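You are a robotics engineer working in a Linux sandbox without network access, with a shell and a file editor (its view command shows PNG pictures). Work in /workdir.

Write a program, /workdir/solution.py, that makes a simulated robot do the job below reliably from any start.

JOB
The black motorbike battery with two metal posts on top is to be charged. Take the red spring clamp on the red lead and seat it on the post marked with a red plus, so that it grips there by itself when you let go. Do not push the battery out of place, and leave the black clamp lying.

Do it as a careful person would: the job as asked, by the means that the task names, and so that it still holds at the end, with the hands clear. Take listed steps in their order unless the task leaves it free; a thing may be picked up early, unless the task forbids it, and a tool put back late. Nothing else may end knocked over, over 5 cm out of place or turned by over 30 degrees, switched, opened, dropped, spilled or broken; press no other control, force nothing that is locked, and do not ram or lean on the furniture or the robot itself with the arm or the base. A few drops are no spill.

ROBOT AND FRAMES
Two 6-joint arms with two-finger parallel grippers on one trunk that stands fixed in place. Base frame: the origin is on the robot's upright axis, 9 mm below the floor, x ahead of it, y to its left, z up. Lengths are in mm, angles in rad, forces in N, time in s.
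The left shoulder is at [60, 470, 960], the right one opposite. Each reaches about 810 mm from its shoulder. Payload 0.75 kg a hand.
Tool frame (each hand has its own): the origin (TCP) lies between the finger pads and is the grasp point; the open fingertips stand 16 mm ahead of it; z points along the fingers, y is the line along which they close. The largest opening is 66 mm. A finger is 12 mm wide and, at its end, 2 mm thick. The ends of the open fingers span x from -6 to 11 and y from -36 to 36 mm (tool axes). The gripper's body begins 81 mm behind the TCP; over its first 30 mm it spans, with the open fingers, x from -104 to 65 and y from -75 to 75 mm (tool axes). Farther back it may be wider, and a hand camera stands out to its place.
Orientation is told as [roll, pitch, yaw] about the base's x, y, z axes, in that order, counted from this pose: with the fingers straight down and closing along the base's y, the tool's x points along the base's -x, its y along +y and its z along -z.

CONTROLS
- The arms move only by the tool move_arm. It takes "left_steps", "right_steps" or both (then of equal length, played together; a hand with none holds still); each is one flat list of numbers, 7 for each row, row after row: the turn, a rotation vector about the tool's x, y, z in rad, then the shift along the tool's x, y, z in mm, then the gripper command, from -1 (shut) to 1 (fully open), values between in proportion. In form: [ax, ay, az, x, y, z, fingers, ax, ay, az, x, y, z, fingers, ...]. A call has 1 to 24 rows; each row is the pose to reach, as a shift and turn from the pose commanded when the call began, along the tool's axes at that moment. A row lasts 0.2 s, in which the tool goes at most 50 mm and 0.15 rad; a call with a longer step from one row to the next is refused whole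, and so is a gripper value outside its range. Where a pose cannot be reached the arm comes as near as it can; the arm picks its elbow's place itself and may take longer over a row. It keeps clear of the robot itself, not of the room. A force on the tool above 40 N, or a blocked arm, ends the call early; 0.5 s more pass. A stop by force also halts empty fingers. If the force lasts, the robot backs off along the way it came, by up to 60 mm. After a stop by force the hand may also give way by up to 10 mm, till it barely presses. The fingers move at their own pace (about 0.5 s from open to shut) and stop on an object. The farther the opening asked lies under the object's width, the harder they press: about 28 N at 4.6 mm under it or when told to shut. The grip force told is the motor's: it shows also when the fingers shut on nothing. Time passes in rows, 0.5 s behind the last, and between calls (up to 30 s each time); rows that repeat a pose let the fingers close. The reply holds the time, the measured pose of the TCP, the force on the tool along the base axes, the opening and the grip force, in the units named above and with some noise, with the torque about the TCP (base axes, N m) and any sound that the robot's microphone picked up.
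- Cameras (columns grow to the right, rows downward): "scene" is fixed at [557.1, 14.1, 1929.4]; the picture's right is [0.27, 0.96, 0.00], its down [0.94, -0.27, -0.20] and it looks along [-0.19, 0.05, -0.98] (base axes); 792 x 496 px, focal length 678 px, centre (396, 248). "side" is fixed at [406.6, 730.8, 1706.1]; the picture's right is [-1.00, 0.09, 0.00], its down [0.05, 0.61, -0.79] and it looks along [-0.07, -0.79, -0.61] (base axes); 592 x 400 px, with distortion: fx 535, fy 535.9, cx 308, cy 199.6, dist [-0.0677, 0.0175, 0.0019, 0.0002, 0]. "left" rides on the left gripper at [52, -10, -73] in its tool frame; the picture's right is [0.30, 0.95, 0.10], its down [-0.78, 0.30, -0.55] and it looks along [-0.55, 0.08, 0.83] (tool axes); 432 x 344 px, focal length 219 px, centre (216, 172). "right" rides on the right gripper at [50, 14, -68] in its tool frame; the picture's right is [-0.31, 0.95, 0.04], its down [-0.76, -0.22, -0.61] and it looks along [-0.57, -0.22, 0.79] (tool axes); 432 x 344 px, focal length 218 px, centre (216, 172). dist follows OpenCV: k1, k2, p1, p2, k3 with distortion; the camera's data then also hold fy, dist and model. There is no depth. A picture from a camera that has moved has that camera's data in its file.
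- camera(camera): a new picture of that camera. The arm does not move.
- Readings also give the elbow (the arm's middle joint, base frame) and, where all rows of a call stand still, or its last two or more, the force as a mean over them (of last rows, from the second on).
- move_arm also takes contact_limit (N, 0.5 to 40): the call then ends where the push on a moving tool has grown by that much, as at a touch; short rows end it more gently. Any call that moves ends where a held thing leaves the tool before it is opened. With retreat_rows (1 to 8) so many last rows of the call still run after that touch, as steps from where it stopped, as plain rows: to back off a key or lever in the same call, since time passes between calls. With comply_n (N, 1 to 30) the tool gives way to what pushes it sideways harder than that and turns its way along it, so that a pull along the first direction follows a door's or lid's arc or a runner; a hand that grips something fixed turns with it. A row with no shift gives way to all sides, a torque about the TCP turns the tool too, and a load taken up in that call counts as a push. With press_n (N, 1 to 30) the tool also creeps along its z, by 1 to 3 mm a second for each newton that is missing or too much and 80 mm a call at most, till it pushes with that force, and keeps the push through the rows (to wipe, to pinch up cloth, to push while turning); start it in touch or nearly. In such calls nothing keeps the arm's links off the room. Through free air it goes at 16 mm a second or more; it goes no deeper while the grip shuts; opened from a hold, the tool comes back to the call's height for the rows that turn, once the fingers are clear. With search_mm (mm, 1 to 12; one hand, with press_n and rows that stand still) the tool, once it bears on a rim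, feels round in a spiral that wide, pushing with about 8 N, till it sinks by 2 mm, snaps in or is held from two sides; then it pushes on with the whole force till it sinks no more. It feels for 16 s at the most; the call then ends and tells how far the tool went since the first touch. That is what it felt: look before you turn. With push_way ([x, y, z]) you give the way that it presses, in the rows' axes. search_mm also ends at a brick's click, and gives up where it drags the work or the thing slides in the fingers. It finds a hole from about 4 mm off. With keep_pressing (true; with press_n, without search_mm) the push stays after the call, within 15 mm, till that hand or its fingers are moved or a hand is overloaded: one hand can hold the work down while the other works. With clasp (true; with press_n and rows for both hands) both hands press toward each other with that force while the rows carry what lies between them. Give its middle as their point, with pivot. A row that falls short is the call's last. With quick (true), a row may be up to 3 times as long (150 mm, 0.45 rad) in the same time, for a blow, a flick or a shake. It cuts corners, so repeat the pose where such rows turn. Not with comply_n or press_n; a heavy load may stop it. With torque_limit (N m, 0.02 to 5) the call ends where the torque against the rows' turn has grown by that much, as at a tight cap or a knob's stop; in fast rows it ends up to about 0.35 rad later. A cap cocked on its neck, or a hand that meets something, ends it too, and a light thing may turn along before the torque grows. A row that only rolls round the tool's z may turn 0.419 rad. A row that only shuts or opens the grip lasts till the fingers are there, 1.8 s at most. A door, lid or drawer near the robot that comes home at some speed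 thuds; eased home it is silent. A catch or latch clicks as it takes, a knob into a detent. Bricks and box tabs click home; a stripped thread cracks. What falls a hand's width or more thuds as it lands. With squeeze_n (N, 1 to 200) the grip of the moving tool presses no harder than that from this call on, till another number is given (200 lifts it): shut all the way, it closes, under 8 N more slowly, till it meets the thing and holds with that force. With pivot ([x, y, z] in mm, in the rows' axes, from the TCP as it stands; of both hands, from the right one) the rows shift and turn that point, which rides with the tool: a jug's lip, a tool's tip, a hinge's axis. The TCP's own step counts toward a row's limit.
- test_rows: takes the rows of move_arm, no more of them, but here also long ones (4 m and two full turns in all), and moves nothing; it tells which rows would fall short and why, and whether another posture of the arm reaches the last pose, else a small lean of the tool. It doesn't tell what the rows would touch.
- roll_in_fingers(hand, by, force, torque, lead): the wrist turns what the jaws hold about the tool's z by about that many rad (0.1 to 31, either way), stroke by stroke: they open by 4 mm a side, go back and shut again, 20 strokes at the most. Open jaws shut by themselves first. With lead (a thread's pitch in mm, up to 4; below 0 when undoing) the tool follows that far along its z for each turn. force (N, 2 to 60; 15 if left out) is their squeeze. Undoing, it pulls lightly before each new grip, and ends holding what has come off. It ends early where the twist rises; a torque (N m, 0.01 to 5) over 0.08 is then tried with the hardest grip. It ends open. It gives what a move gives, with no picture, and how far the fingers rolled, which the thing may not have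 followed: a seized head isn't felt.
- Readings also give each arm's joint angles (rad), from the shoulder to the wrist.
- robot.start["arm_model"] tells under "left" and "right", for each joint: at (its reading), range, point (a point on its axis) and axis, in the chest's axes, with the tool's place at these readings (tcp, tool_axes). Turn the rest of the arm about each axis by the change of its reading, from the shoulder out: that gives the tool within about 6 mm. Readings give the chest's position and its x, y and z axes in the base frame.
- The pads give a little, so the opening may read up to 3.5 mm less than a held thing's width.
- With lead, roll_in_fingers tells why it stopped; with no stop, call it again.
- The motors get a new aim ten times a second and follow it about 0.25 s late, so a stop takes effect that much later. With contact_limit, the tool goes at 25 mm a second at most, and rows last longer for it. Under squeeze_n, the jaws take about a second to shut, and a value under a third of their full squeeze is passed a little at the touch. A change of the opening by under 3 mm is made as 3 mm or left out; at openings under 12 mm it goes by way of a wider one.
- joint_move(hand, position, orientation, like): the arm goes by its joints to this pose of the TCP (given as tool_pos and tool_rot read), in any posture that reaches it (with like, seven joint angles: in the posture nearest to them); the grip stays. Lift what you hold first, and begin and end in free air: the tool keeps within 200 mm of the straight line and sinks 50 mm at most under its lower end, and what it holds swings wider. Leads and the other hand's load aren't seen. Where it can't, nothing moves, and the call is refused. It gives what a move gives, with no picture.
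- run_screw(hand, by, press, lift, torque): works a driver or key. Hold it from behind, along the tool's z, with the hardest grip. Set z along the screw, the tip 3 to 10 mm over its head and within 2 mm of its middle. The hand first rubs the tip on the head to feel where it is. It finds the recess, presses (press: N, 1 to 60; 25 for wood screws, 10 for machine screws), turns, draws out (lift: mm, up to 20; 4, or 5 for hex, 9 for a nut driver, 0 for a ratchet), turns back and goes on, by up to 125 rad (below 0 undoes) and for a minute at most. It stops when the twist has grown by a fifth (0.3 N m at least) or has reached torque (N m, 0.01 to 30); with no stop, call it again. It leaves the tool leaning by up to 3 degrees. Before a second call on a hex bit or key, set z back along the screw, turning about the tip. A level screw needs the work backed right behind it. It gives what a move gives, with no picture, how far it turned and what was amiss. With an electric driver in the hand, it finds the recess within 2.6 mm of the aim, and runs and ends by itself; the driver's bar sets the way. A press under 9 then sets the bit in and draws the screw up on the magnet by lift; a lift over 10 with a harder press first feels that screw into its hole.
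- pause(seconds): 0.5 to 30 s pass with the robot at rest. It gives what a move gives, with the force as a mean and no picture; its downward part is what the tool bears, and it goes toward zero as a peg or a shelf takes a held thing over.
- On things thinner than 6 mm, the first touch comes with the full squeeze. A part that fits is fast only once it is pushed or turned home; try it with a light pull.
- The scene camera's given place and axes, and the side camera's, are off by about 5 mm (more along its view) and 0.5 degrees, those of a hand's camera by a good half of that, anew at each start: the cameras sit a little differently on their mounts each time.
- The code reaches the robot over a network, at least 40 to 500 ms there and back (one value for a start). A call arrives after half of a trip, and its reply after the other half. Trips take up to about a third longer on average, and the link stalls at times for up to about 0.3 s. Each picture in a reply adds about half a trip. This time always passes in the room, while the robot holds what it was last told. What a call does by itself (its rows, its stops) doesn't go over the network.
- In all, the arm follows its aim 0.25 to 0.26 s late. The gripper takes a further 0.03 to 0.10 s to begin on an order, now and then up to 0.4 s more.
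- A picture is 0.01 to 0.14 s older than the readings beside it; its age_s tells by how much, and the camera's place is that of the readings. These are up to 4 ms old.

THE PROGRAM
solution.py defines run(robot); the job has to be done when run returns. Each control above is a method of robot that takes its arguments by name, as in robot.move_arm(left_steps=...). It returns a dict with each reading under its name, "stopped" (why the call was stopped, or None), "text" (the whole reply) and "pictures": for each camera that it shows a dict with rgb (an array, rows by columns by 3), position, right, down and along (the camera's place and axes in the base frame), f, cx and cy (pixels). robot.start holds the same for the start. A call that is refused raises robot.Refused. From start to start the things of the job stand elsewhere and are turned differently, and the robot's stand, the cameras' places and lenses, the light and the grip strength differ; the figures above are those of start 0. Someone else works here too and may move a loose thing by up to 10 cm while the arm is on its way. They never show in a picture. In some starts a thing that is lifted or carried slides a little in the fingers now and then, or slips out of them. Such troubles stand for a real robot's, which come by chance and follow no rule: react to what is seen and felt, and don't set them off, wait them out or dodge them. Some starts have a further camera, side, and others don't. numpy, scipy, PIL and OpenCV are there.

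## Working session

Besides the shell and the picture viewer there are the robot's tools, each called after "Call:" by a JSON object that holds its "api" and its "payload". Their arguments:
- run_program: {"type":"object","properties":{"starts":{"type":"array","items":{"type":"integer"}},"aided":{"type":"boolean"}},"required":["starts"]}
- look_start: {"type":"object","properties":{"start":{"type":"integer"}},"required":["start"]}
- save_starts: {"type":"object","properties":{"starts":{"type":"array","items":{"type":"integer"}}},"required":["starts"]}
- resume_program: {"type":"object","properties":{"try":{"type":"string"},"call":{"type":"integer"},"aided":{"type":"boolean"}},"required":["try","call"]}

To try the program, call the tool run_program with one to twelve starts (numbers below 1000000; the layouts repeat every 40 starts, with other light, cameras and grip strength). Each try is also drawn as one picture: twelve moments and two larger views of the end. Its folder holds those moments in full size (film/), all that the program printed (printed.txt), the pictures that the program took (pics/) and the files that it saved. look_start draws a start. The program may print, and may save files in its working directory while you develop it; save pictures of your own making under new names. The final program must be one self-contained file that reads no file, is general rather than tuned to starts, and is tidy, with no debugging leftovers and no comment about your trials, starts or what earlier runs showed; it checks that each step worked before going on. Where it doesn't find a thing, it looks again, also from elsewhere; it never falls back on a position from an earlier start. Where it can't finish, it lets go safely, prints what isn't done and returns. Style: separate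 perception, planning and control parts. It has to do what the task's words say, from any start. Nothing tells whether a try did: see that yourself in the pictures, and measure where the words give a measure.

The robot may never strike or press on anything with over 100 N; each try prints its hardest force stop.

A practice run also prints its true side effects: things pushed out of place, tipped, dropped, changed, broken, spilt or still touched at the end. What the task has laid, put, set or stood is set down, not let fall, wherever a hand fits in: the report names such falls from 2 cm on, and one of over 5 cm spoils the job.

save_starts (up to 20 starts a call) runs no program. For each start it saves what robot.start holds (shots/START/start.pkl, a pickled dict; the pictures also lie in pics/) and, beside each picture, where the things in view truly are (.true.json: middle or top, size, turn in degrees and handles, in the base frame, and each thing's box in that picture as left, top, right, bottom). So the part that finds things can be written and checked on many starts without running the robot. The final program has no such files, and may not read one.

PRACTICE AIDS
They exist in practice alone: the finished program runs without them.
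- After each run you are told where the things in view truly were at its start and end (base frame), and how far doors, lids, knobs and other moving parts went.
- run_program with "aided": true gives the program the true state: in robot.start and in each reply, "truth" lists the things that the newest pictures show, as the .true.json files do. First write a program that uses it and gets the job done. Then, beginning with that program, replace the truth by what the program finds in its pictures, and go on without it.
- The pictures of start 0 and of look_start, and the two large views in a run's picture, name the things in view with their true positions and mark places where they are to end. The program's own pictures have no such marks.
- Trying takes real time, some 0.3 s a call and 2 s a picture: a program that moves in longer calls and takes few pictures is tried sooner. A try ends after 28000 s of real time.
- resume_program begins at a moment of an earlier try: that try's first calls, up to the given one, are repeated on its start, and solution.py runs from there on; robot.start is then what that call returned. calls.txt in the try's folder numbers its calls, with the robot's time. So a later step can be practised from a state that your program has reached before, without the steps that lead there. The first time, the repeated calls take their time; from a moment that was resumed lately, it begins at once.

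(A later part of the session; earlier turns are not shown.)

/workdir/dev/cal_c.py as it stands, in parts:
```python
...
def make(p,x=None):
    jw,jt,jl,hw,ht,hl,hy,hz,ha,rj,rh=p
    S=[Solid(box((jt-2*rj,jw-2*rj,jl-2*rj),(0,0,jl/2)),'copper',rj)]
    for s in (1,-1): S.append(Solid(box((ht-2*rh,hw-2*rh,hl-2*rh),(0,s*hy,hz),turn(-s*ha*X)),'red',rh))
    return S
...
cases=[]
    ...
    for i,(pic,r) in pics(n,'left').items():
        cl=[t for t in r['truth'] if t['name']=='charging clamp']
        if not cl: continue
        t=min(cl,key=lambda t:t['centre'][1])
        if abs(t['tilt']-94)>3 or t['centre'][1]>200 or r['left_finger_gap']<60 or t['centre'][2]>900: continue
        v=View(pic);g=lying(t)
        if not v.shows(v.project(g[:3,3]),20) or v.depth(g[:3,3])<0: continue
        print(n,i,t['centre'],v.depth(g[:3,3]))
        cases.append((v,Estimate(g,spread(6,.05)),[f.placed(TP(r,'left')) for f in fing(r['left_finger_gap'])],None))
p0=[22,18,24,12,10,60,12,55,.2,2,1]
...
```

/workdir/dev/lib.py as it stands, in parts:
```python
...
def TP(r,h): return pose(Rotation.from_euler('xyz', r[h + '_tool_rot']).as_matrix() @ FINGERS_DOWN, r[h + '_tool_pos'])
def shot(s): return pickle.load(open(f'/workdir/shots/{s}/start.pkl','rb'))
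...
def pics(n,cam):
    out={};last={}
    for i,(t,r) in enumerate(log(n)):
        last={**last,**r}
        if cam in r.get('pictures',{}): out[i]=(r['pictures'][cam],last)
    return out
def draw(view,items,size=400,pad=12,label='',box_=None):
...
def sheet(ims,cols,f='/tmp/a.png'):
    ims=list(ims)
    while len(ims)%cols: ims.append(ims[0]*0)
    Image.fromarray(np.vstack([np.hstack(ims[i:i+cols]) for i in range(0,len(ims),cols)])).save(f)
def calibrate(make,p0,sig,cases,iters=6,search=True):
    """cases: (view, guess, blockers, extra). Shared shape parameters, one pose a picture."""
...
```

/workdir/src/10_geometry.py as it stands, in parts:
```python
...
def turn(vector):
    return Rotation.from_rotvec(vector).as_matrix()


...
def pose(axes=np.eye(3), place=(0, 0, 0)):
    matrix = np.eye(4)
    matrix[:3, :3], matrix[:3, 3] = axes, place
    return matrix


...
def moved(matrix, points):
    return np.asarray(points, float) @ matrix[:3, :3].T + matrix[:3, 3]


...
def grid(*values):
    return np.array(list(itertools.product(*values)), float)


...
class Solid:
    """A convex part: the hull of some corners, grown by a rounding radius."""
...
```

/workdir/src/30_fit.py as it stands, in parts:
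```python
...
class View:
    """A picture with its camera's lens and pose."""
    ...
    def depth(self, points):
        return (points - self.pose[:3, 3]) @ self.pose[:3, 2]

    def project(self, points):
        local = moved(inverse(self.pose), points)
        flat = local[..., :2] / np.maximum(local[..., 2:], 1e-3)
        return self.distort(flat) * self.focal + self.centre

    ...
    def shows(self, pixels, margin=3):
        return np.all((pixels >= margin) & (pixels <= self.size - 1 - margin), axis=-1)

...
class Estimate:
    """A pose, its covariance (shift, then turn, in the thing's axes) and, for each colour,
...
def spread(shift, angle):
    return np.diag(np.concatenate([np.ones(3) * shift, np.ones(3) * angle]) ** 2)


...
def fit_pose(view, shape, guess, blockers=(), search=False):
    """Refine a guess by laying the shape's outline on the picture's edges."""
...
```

View /tmp/a.png

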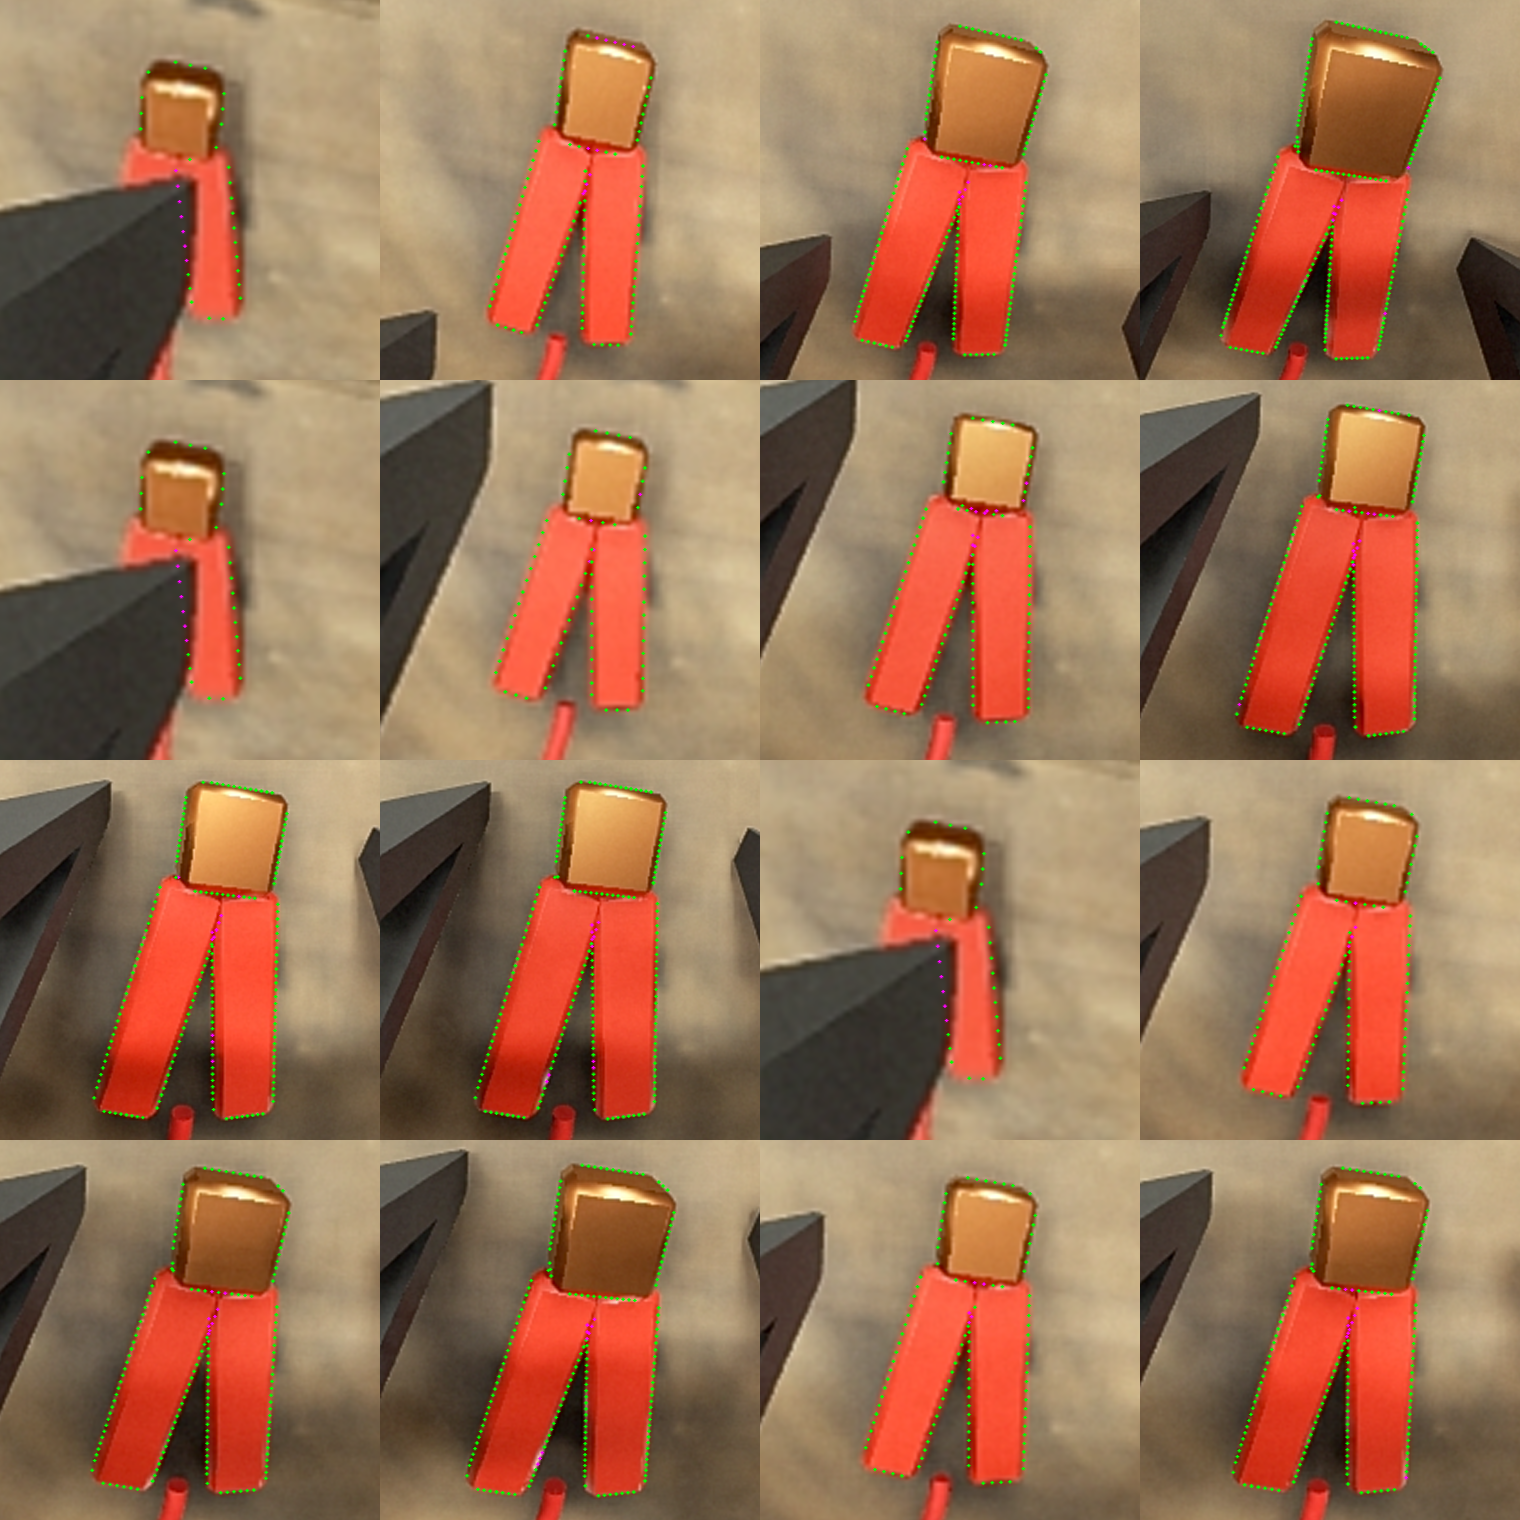

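```bash
cd /workdir/dev && cat > cal_c2.py <<'EOF'
src=open('cal_c.py').read().split('p0=[22')[0].replace("        print(n,i,t['centre'],v.depth(g[:3,3]))\n","")
exec(src)
n0=len(cases)
for n in ('003','004','005','006','007','009','011'):
    for i,(pic,r) in pics(n,'right').items():
        cl=[t for t in r['truth'] if t['name']=='charging clamp' and t['centre'][2]>1000]
        if not cl: continue
        t=cl[0];v=View(pic)
        g=pose(turn(Z*np.radians(t['yaw']+90)),t['centre'])@pose(place=(0,0,-43))
        if t['tilt']>6: continue
        print(n,i,t['centre'],t['yaw'],t['tilt'],r['left_finger_gap'])
        cases.append((v,Estimate(g,spread(8,.06)),[],None))
p0=[22,18,24.4,14.5,10,61,11,54.6,.16,2.8,1.5]
W=[fit_pose(v,make(p0),g,b,True) for v,g,b,x in cases[n0:]]
sheet([draw(c[0],[(make(p0),w.pose,c[2])],300,label=str(k)) for k,(c,w) in enumerate(zip(cases[n0:],W))],6)
EOF
python cal_c2.py
```

```text
003 6 [433.0, -2.0, 1126.0] -141.0 4 36.2
004 2 [432.0, -4.0, 1082.0] -141.0 4 36.2
004 4 [431.0, -4.0, 1075.0] -142.0 4 36.2
004 6 [431.0, -4.0, 1070.0] -142.0 4 36.2
004 8 [431.0, -4.0, 1066.0] -142.0 4 36.2
004 10 [431.0, -4.0, 1066.0] -142.0 3 36.0
004 12 [430.0, -4.0, 1066.0] -142.0 2 36.0
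004 14 [430.0, -4.0, 1066.0] -142.0 2 36.0
004 16 [430.0, -4.0, 1066.0] -142.0 1 36.0
004 18 [429.0, -3.0, 1066.0] -142.0 0 36.0
004 20 [429.0, -4.0, 1065.0] -139.0 1 34.2
005 2 [439.0, 4.0, 1106.0] -142.0 4 36.2
005 4 [438.0, 3.0, 1081.0] -141.0 4 36.2
005 22 [436.0, 3.0, 1065.0] -142.0 1 36.0
006 2 [436.0, 1.0, 1106.0] -142.0 4 36.2
006 17 [434.0, 0.0, 1067.0] -141.0 2 35.8
007 4 [433.0, 0.0, 1066.0] -140.0 0 21.1
007 7 [433.0, -3.0, 1066.0] -140.0 1 21.1
007 9 [433.0, -1.0, 1066.0] -139.0 0 65.9
007 10 [433.0, -1.0, 1066.0] -139.0 0 65.9
```

View /tmp/a.png

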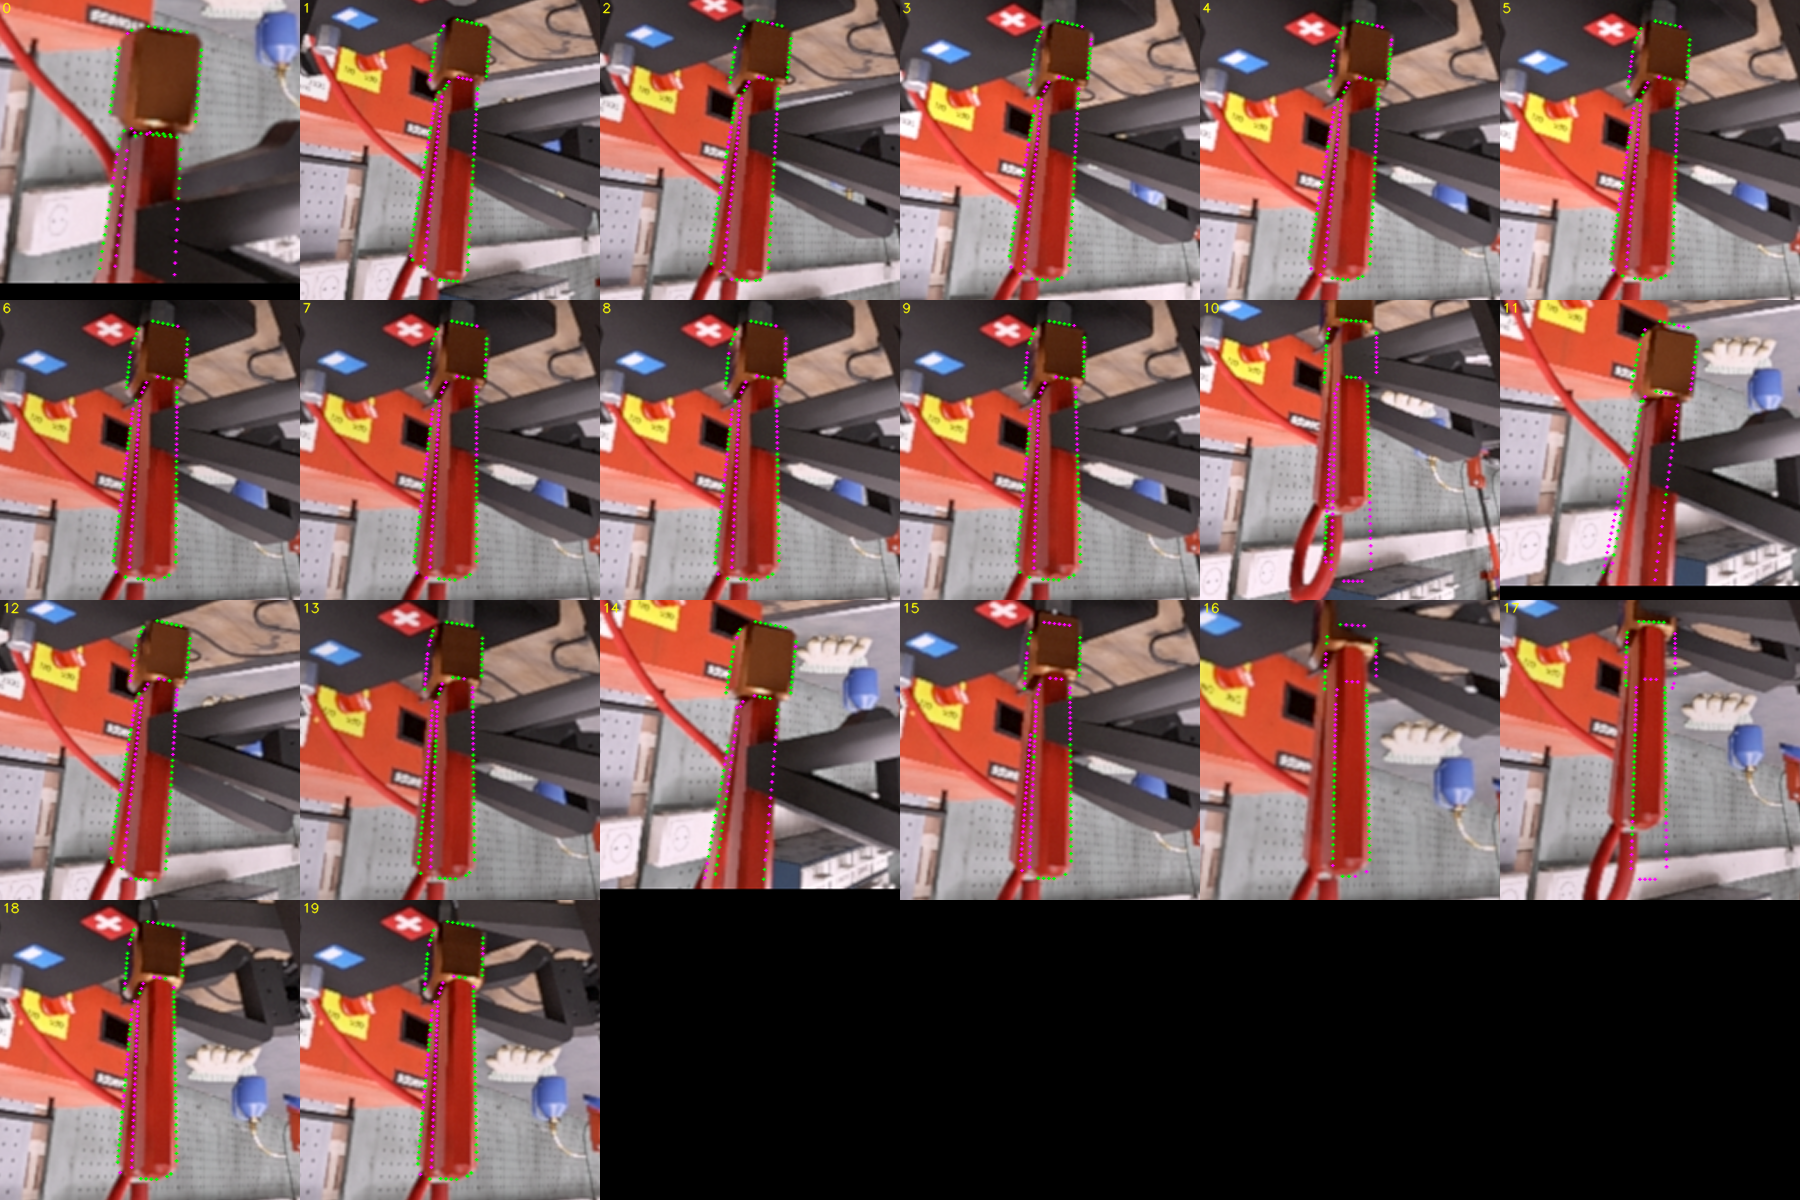

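```bash
cd /workdir/dev && cat >> cal_c2.py <<'EOF'
cases=cases[:n0]+[cases[n0+k] for k in (0,1,2,4,9,12,13,18,19)]
p,W=calibrate(make,p0,[.1,.3,2,2,.5,3,2,3,.05,1,.7],cases,10)
EOF
python cal_c2.py | tail -2
cat > cal_b.py <<'EOF'
exec(open('lib.py').read())
def make(p,x=None):
    L,Wd,lh,pr,ph,px,ls,lx,lz,rl,a0=p
    S=[Solid(box((L-2*rl,Wd-2*rl,lh-2*rl),(0,0,-lh/2)),'lid',rl)]
    a=np.arange(8)*np.pi/4+a0
    for s,c in ((1,'red'),(-1,'blue')):
        S.append(Solid(np.array([[s*px+pr*np.cos(t),pr*np.sin(t),z] for t in a for z in (0,ph)]),'metal'))
        S.append(Solid(box((ls,ls,.1),(s*lx,0,lz)),c))
    return S
cases=[]
for n,cam in (('003','right'),('003','left'),('004','right'),('005','left'),('006','left'),('007','right'),('009','left'),('011','left'),('013','left'),('014','left')):
    for i,(pic,r) in list(pics(n,cam).items())[::2 if n in('004','005','006','014') else 1]:
        cl=[t for t in r['truth'] if t['name']=='motorbike battery']
        if not cl: continue
        t=cl[0];v=View(pic)
        g=pose(turn(Z*np.radians(t['yaw'])),t['centre'])@pose(place=(0,0,52))
        P=moved(g,[54,0,16])
        if not v.shows(v.project(P)) or v.depth(P)<0: continue
        cases.append((v,Estimate(g,spread(7,.04)),[],f'{n} {i}'))
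p0=[150,87,14,7.3,16,54,19,27,.3,2,0]
W=[fit_pose(v,make(p0),g,b,True) for v,g,b,x in cases]
print(len(cases))
sheet([draw(c[0],[(make(p0),w.pose,c[2])],300,label=str(k)+' '+c[3]) for k,(c,w) in enumerate(zip(cases,W))][:36],6)
EOF
python cal_b.py
```

```text
params [22.066, 17.981, 24.544, 15.763, 9.355, 61.05, 10.938, 54.166, 0.16, 3.048, 2.879] 
 +- [0.088, 0.153, 0.151, 0.126, 0.209, 0.51, 0.078, 0.355, 0.001, 0.298, 0.39] median res 0.25 inl 0.82
33
```

View /tmp/a.png

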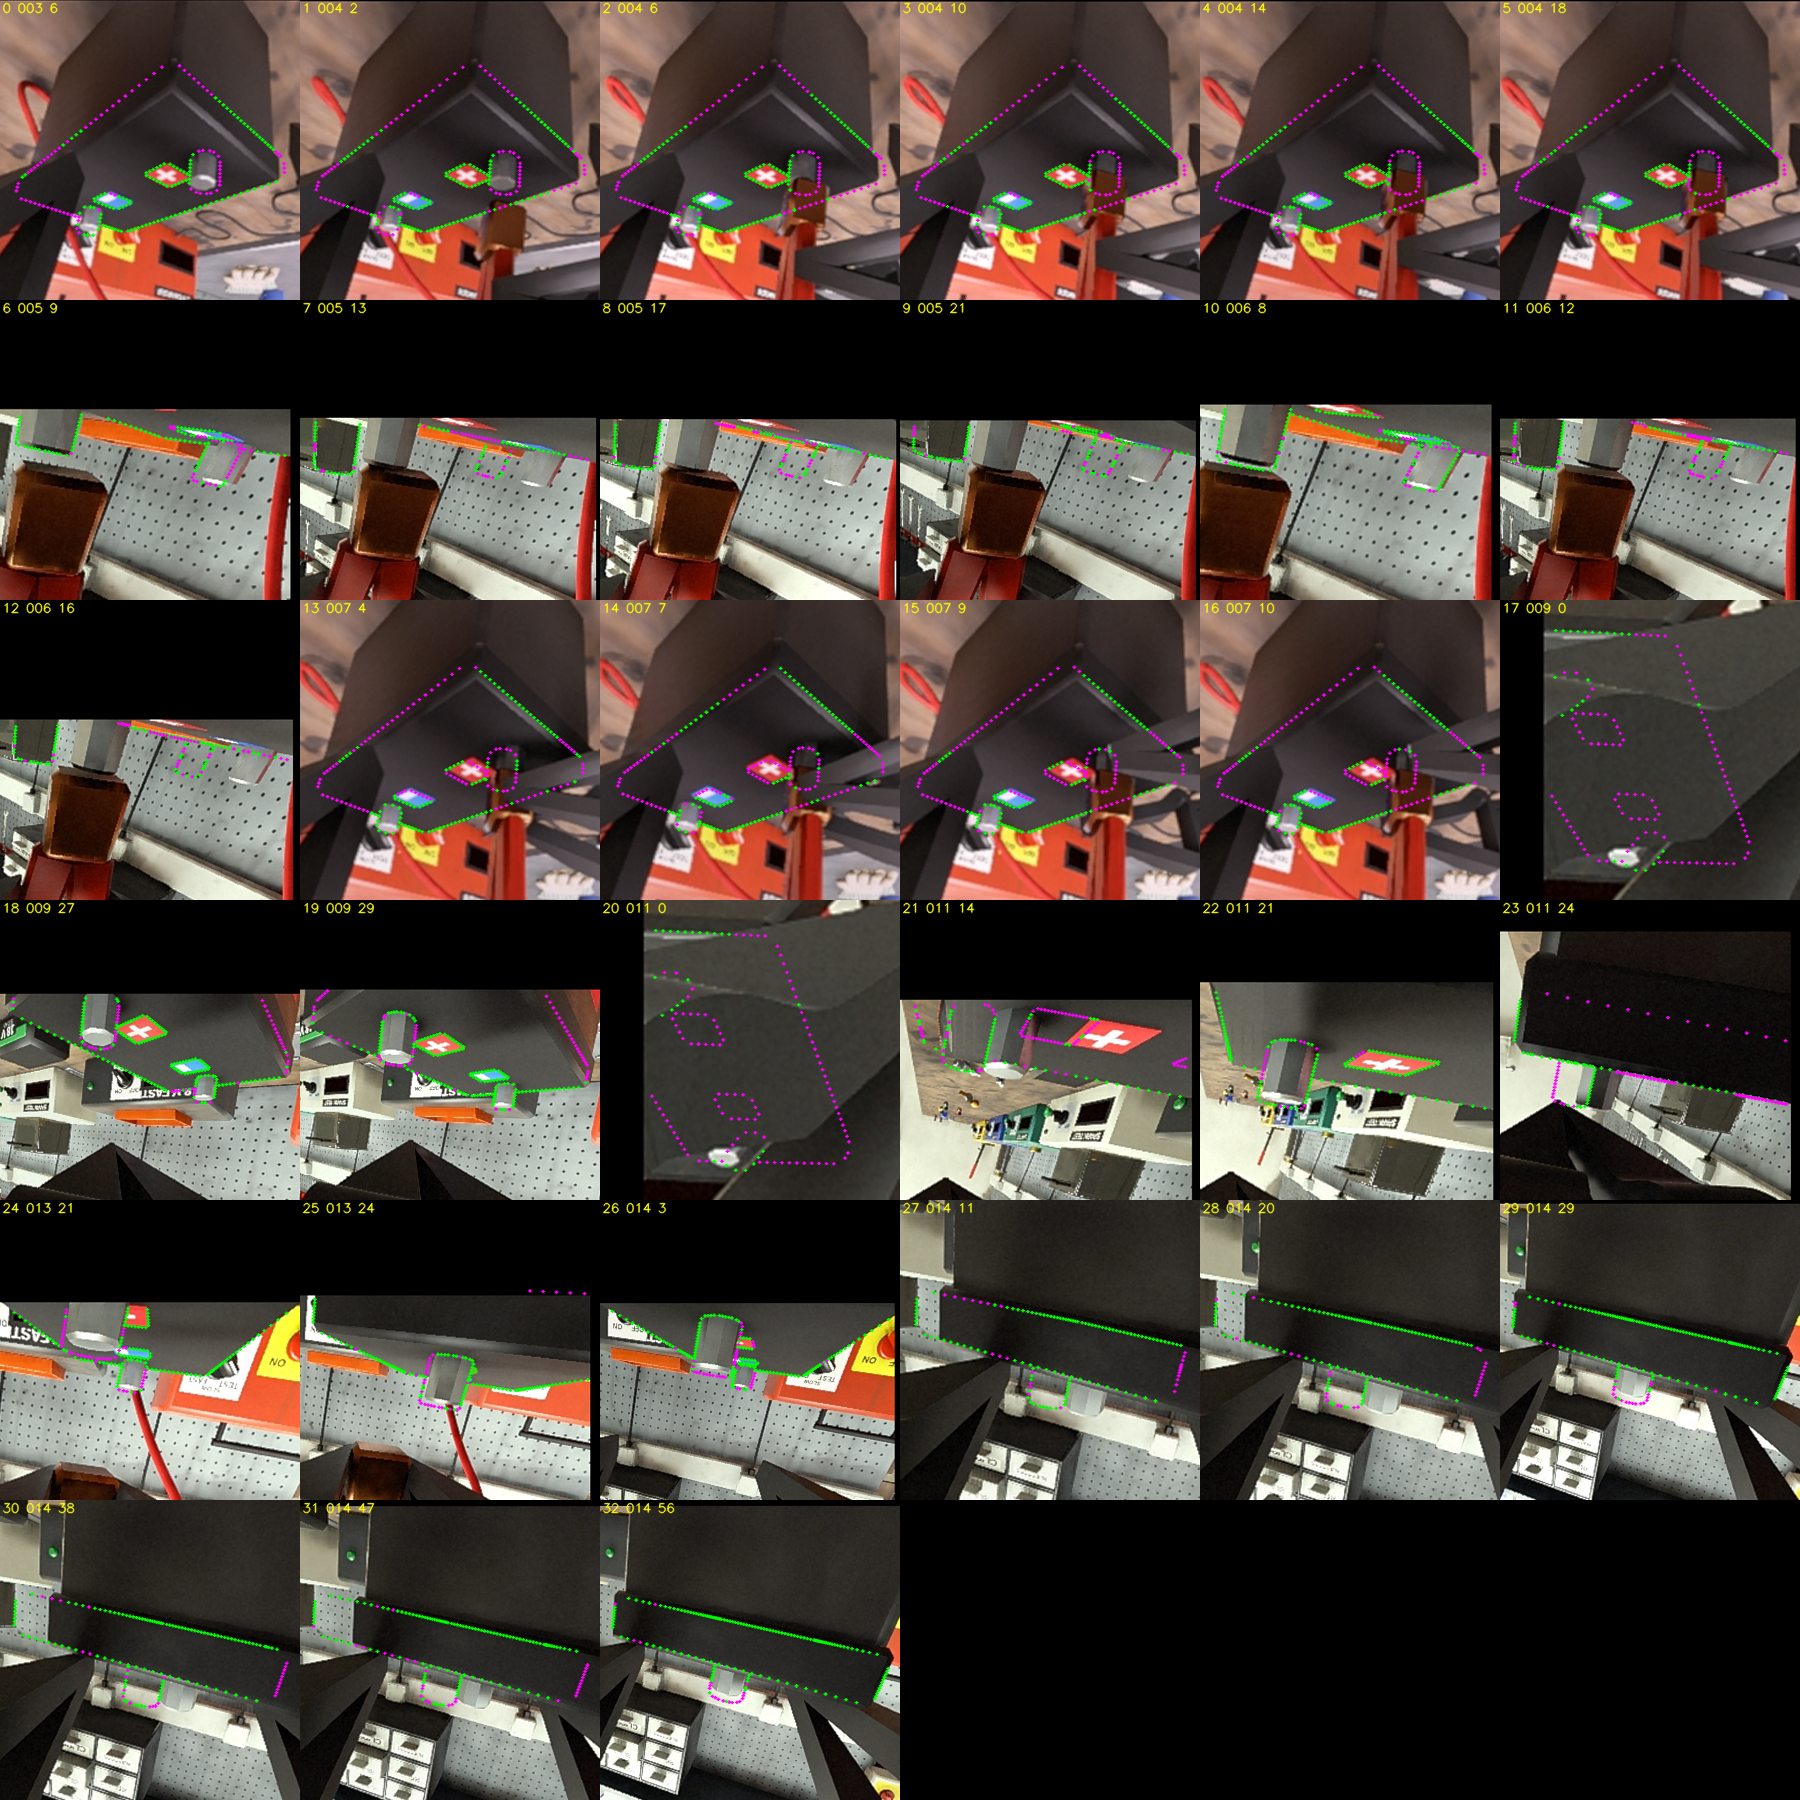

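```bash
cd /workdir/dev && cat > cal_b2.py <<'EOF'
exec(open('cal_b.py').read().split('p0=[150')[0])
def make(p,x=None):
    L,Wd,lh,pr,ph,px,ls,lx,lz,rl,a0,pr2,ins,lw=p
    S=[Solid(box((L-2*rl,Wd-2*rl,lh-2*rl),(0,0,-lh/2)),'lid',rl),Solid(box((L-2*rl-ins,Wd-2*rl-ins,120-lh),(0,0,-60-lh/2+rl+.1)),'lid',rl)]
    a=np.arange(8)*np.pi/4+a0
    for s,c in ((1,'red'),(-1,'blue')):
        S.append(Solid(np.array([[s*px+r*np.cos(t),r*np.sin(t),z] for t in a for z,r in ((0,pr),(ph,pr2))]),'metal'))
        S.append(Solid(box((ls,lw,.1),(s*lx,0,lz)),c))
    return S
cases=[cases[k] for k in (0,1,6,10,18,19,22,24,25,26,29,32)]
p0=[150,87,14,7,15,54,19,27,.3,2,0,7,2,19]
sig=[.1,.3,2,1,2,1,1,1,.5,1,.3,1,2,1]
p,W=calibrate(make,p0,sig,cases,10)
p,W=calibrate(make,p,sig,cases,10)
sheet([draw(c[0],[(make(p),w,c[2])],450,label=str(k)+' '+c[3],box_=[*c[0].project(moved(w,[30,0,0])),80]) for k,(c,w) in enumerate(zip(cases,W))][:36],4)
EOF
python cal_b2.py
```

```text
params [149.991, 87.383, 17.79, 6.73, 15.049, 53.752, 18.932, 26.758, 0.662, 0.684, -0.057, 6.666, 3.275, 18.838] 
 +- [0.099, 0.219, 0.281, 0.068, 0.098, 0.14, 0.201, 0.145, 0.072, 0.314, 0.034, 0.062, 0.157, 0.19] median res 0.26 inl 0.87
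params [149.994, 87.689, 17.413, 6.723, 14.875, 53.199, 18.776, 26.527, 0.673, 1.101, -0.188, 6.622, 3.739, 18.813] 
 +- [0.099, 0.213, 0.258, 0.071, 0.092, 0.135, 0.207, 0.141, 0.068, 0.292, 0.035, 0.062, 0.121, 0.189] median res 0.23 inl 0.9
```

View /tmp/a.png

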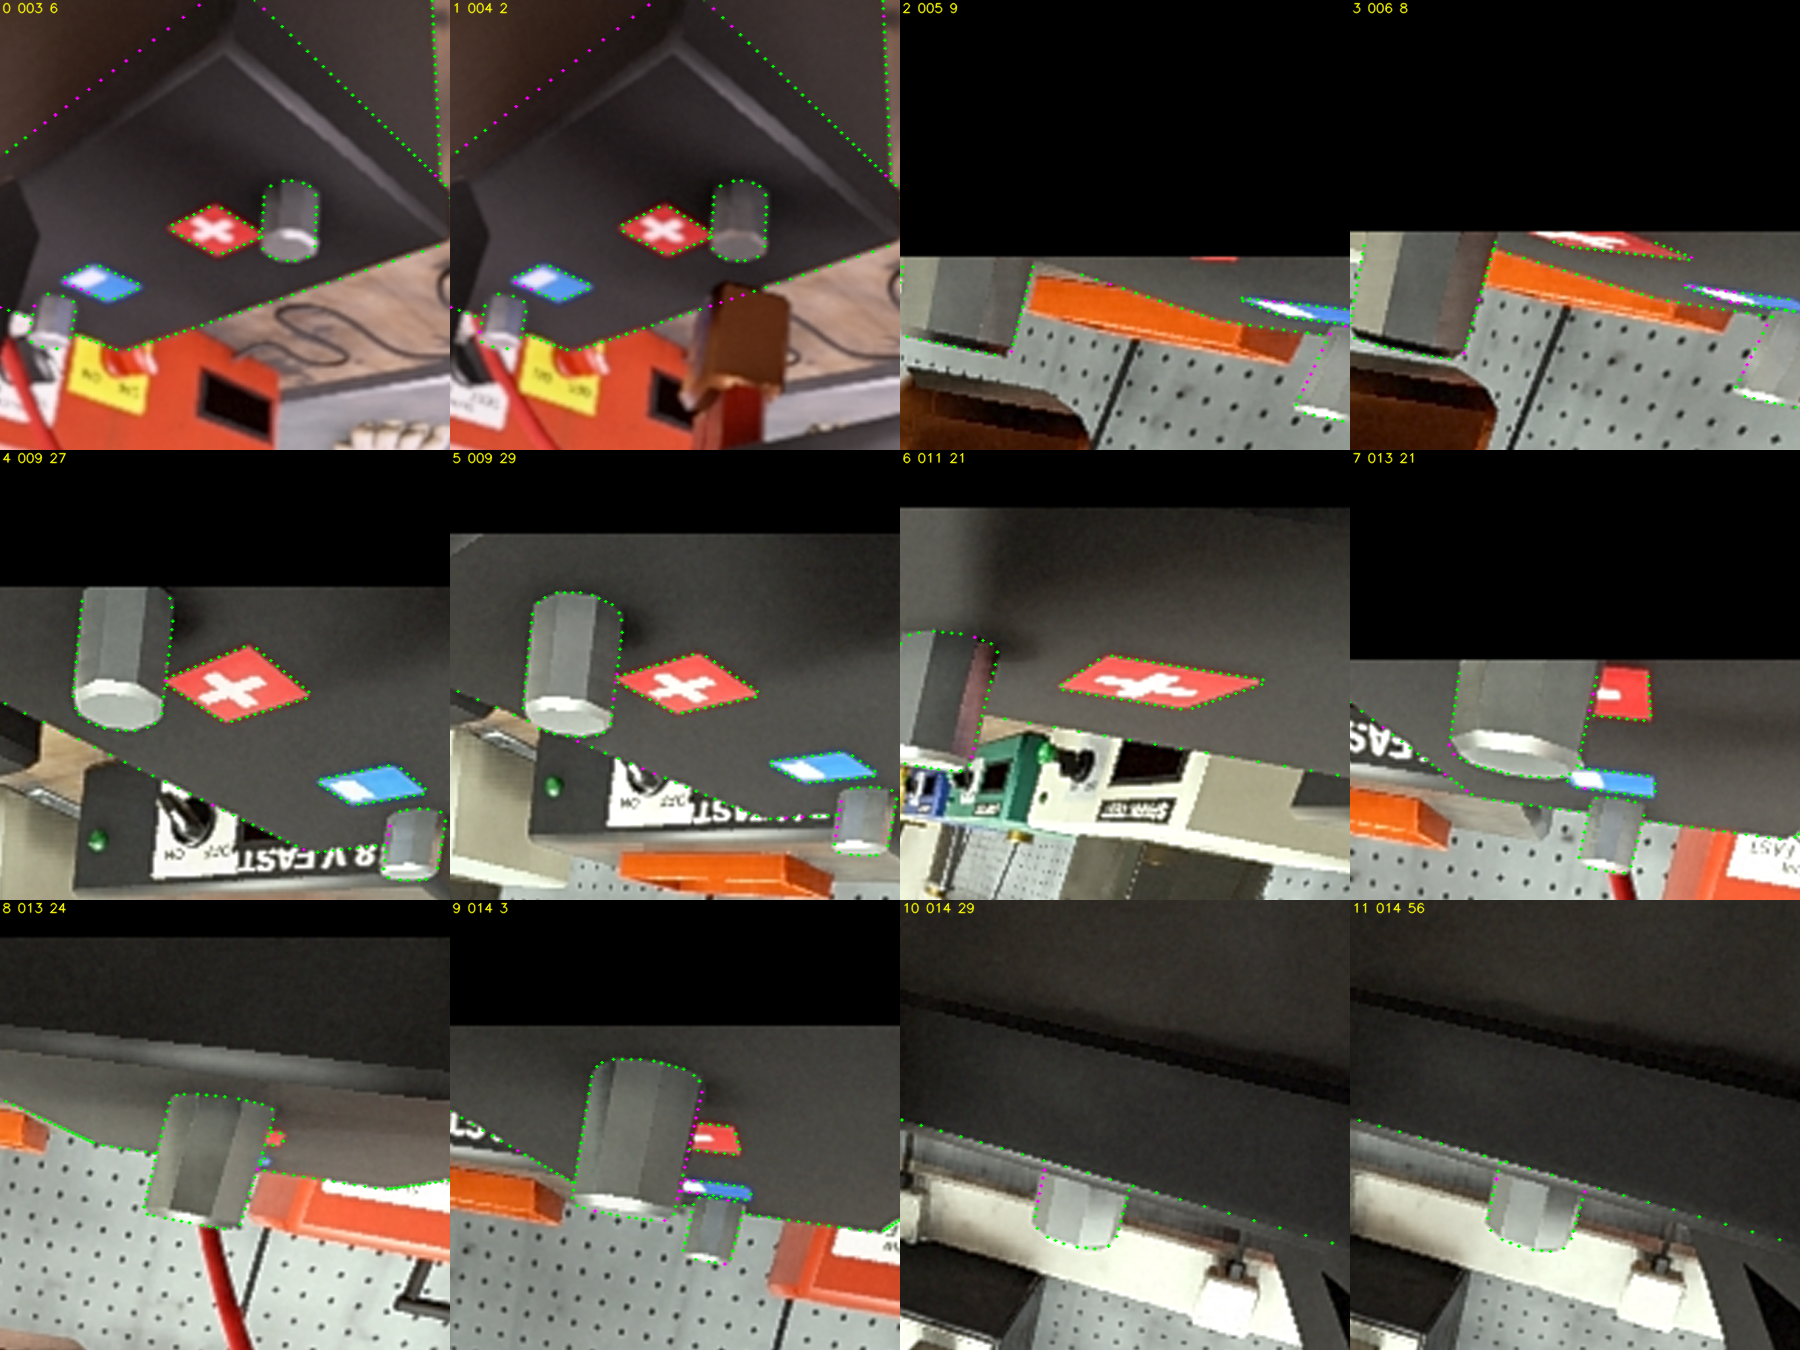

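```bash
cd /workdir/dev && cat > hand_m.py <<'EOF'
exec(open('lib.py').read())
def hand(gap):
    L=97
    c=np.vstack([grid((-1.8,8.4),(0,.4),(16.2,)),grid((-1.8-.302*L,8.4+.229*L),(0,.4+.36*L),(16.2-L,))])+[0,gap/2,0]
    S=[Solid(c*[1,s,1],'dark',faceted=True) for s in (1,-1)]
    S+=[Solid(grid((-35,35),(-75,75),(-81,-111)),faceted=True),Solid(grid((35,65),(-25,5),(-65,-95)),faceted=True),
        Solid(np.vstack([grid((-35,),(-22,22),(-95,-135)),grid((-104,),(-22,22),(-81,)),grid((-135,),(-22,22),(-105,-135))]),faceted=True),Solid(grid((-35,35),(-35,35),(-111,-200)),faceted=True)]
    return S
ims=[]
for s in range(20):
    d=shot(s)
    for cam in ('scene','side'):
        if cam not in d['pictures']: continue
        v=View(d['pictures'][cam])
        for h in ('left','right'):
            T=TP(d,h)
            if v.shows(v.project(moved(T,[0,0,-80])),70): ims.append(draw(v,[(hand(66),T)],450,label=f'{s} {cam} {h}'))
print(len(ims));ims=ims[::max(1,len(ims)//7)][:7]
for n,cam in (('013','side'),('013','scene'),('011','side'),('009','side'),('007','right')):
    i,(pic,r)=list(pics(n,cam).items())[0 if n=='013' else -1]
    ims.append(draw(View(pic),[(hand(r['left_finger_gap']),TP(r,'left'))],450,label=f'{n} {cam}'))
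sheet(ims,4)
EOF
python hand_m.py
```

```text
56
```

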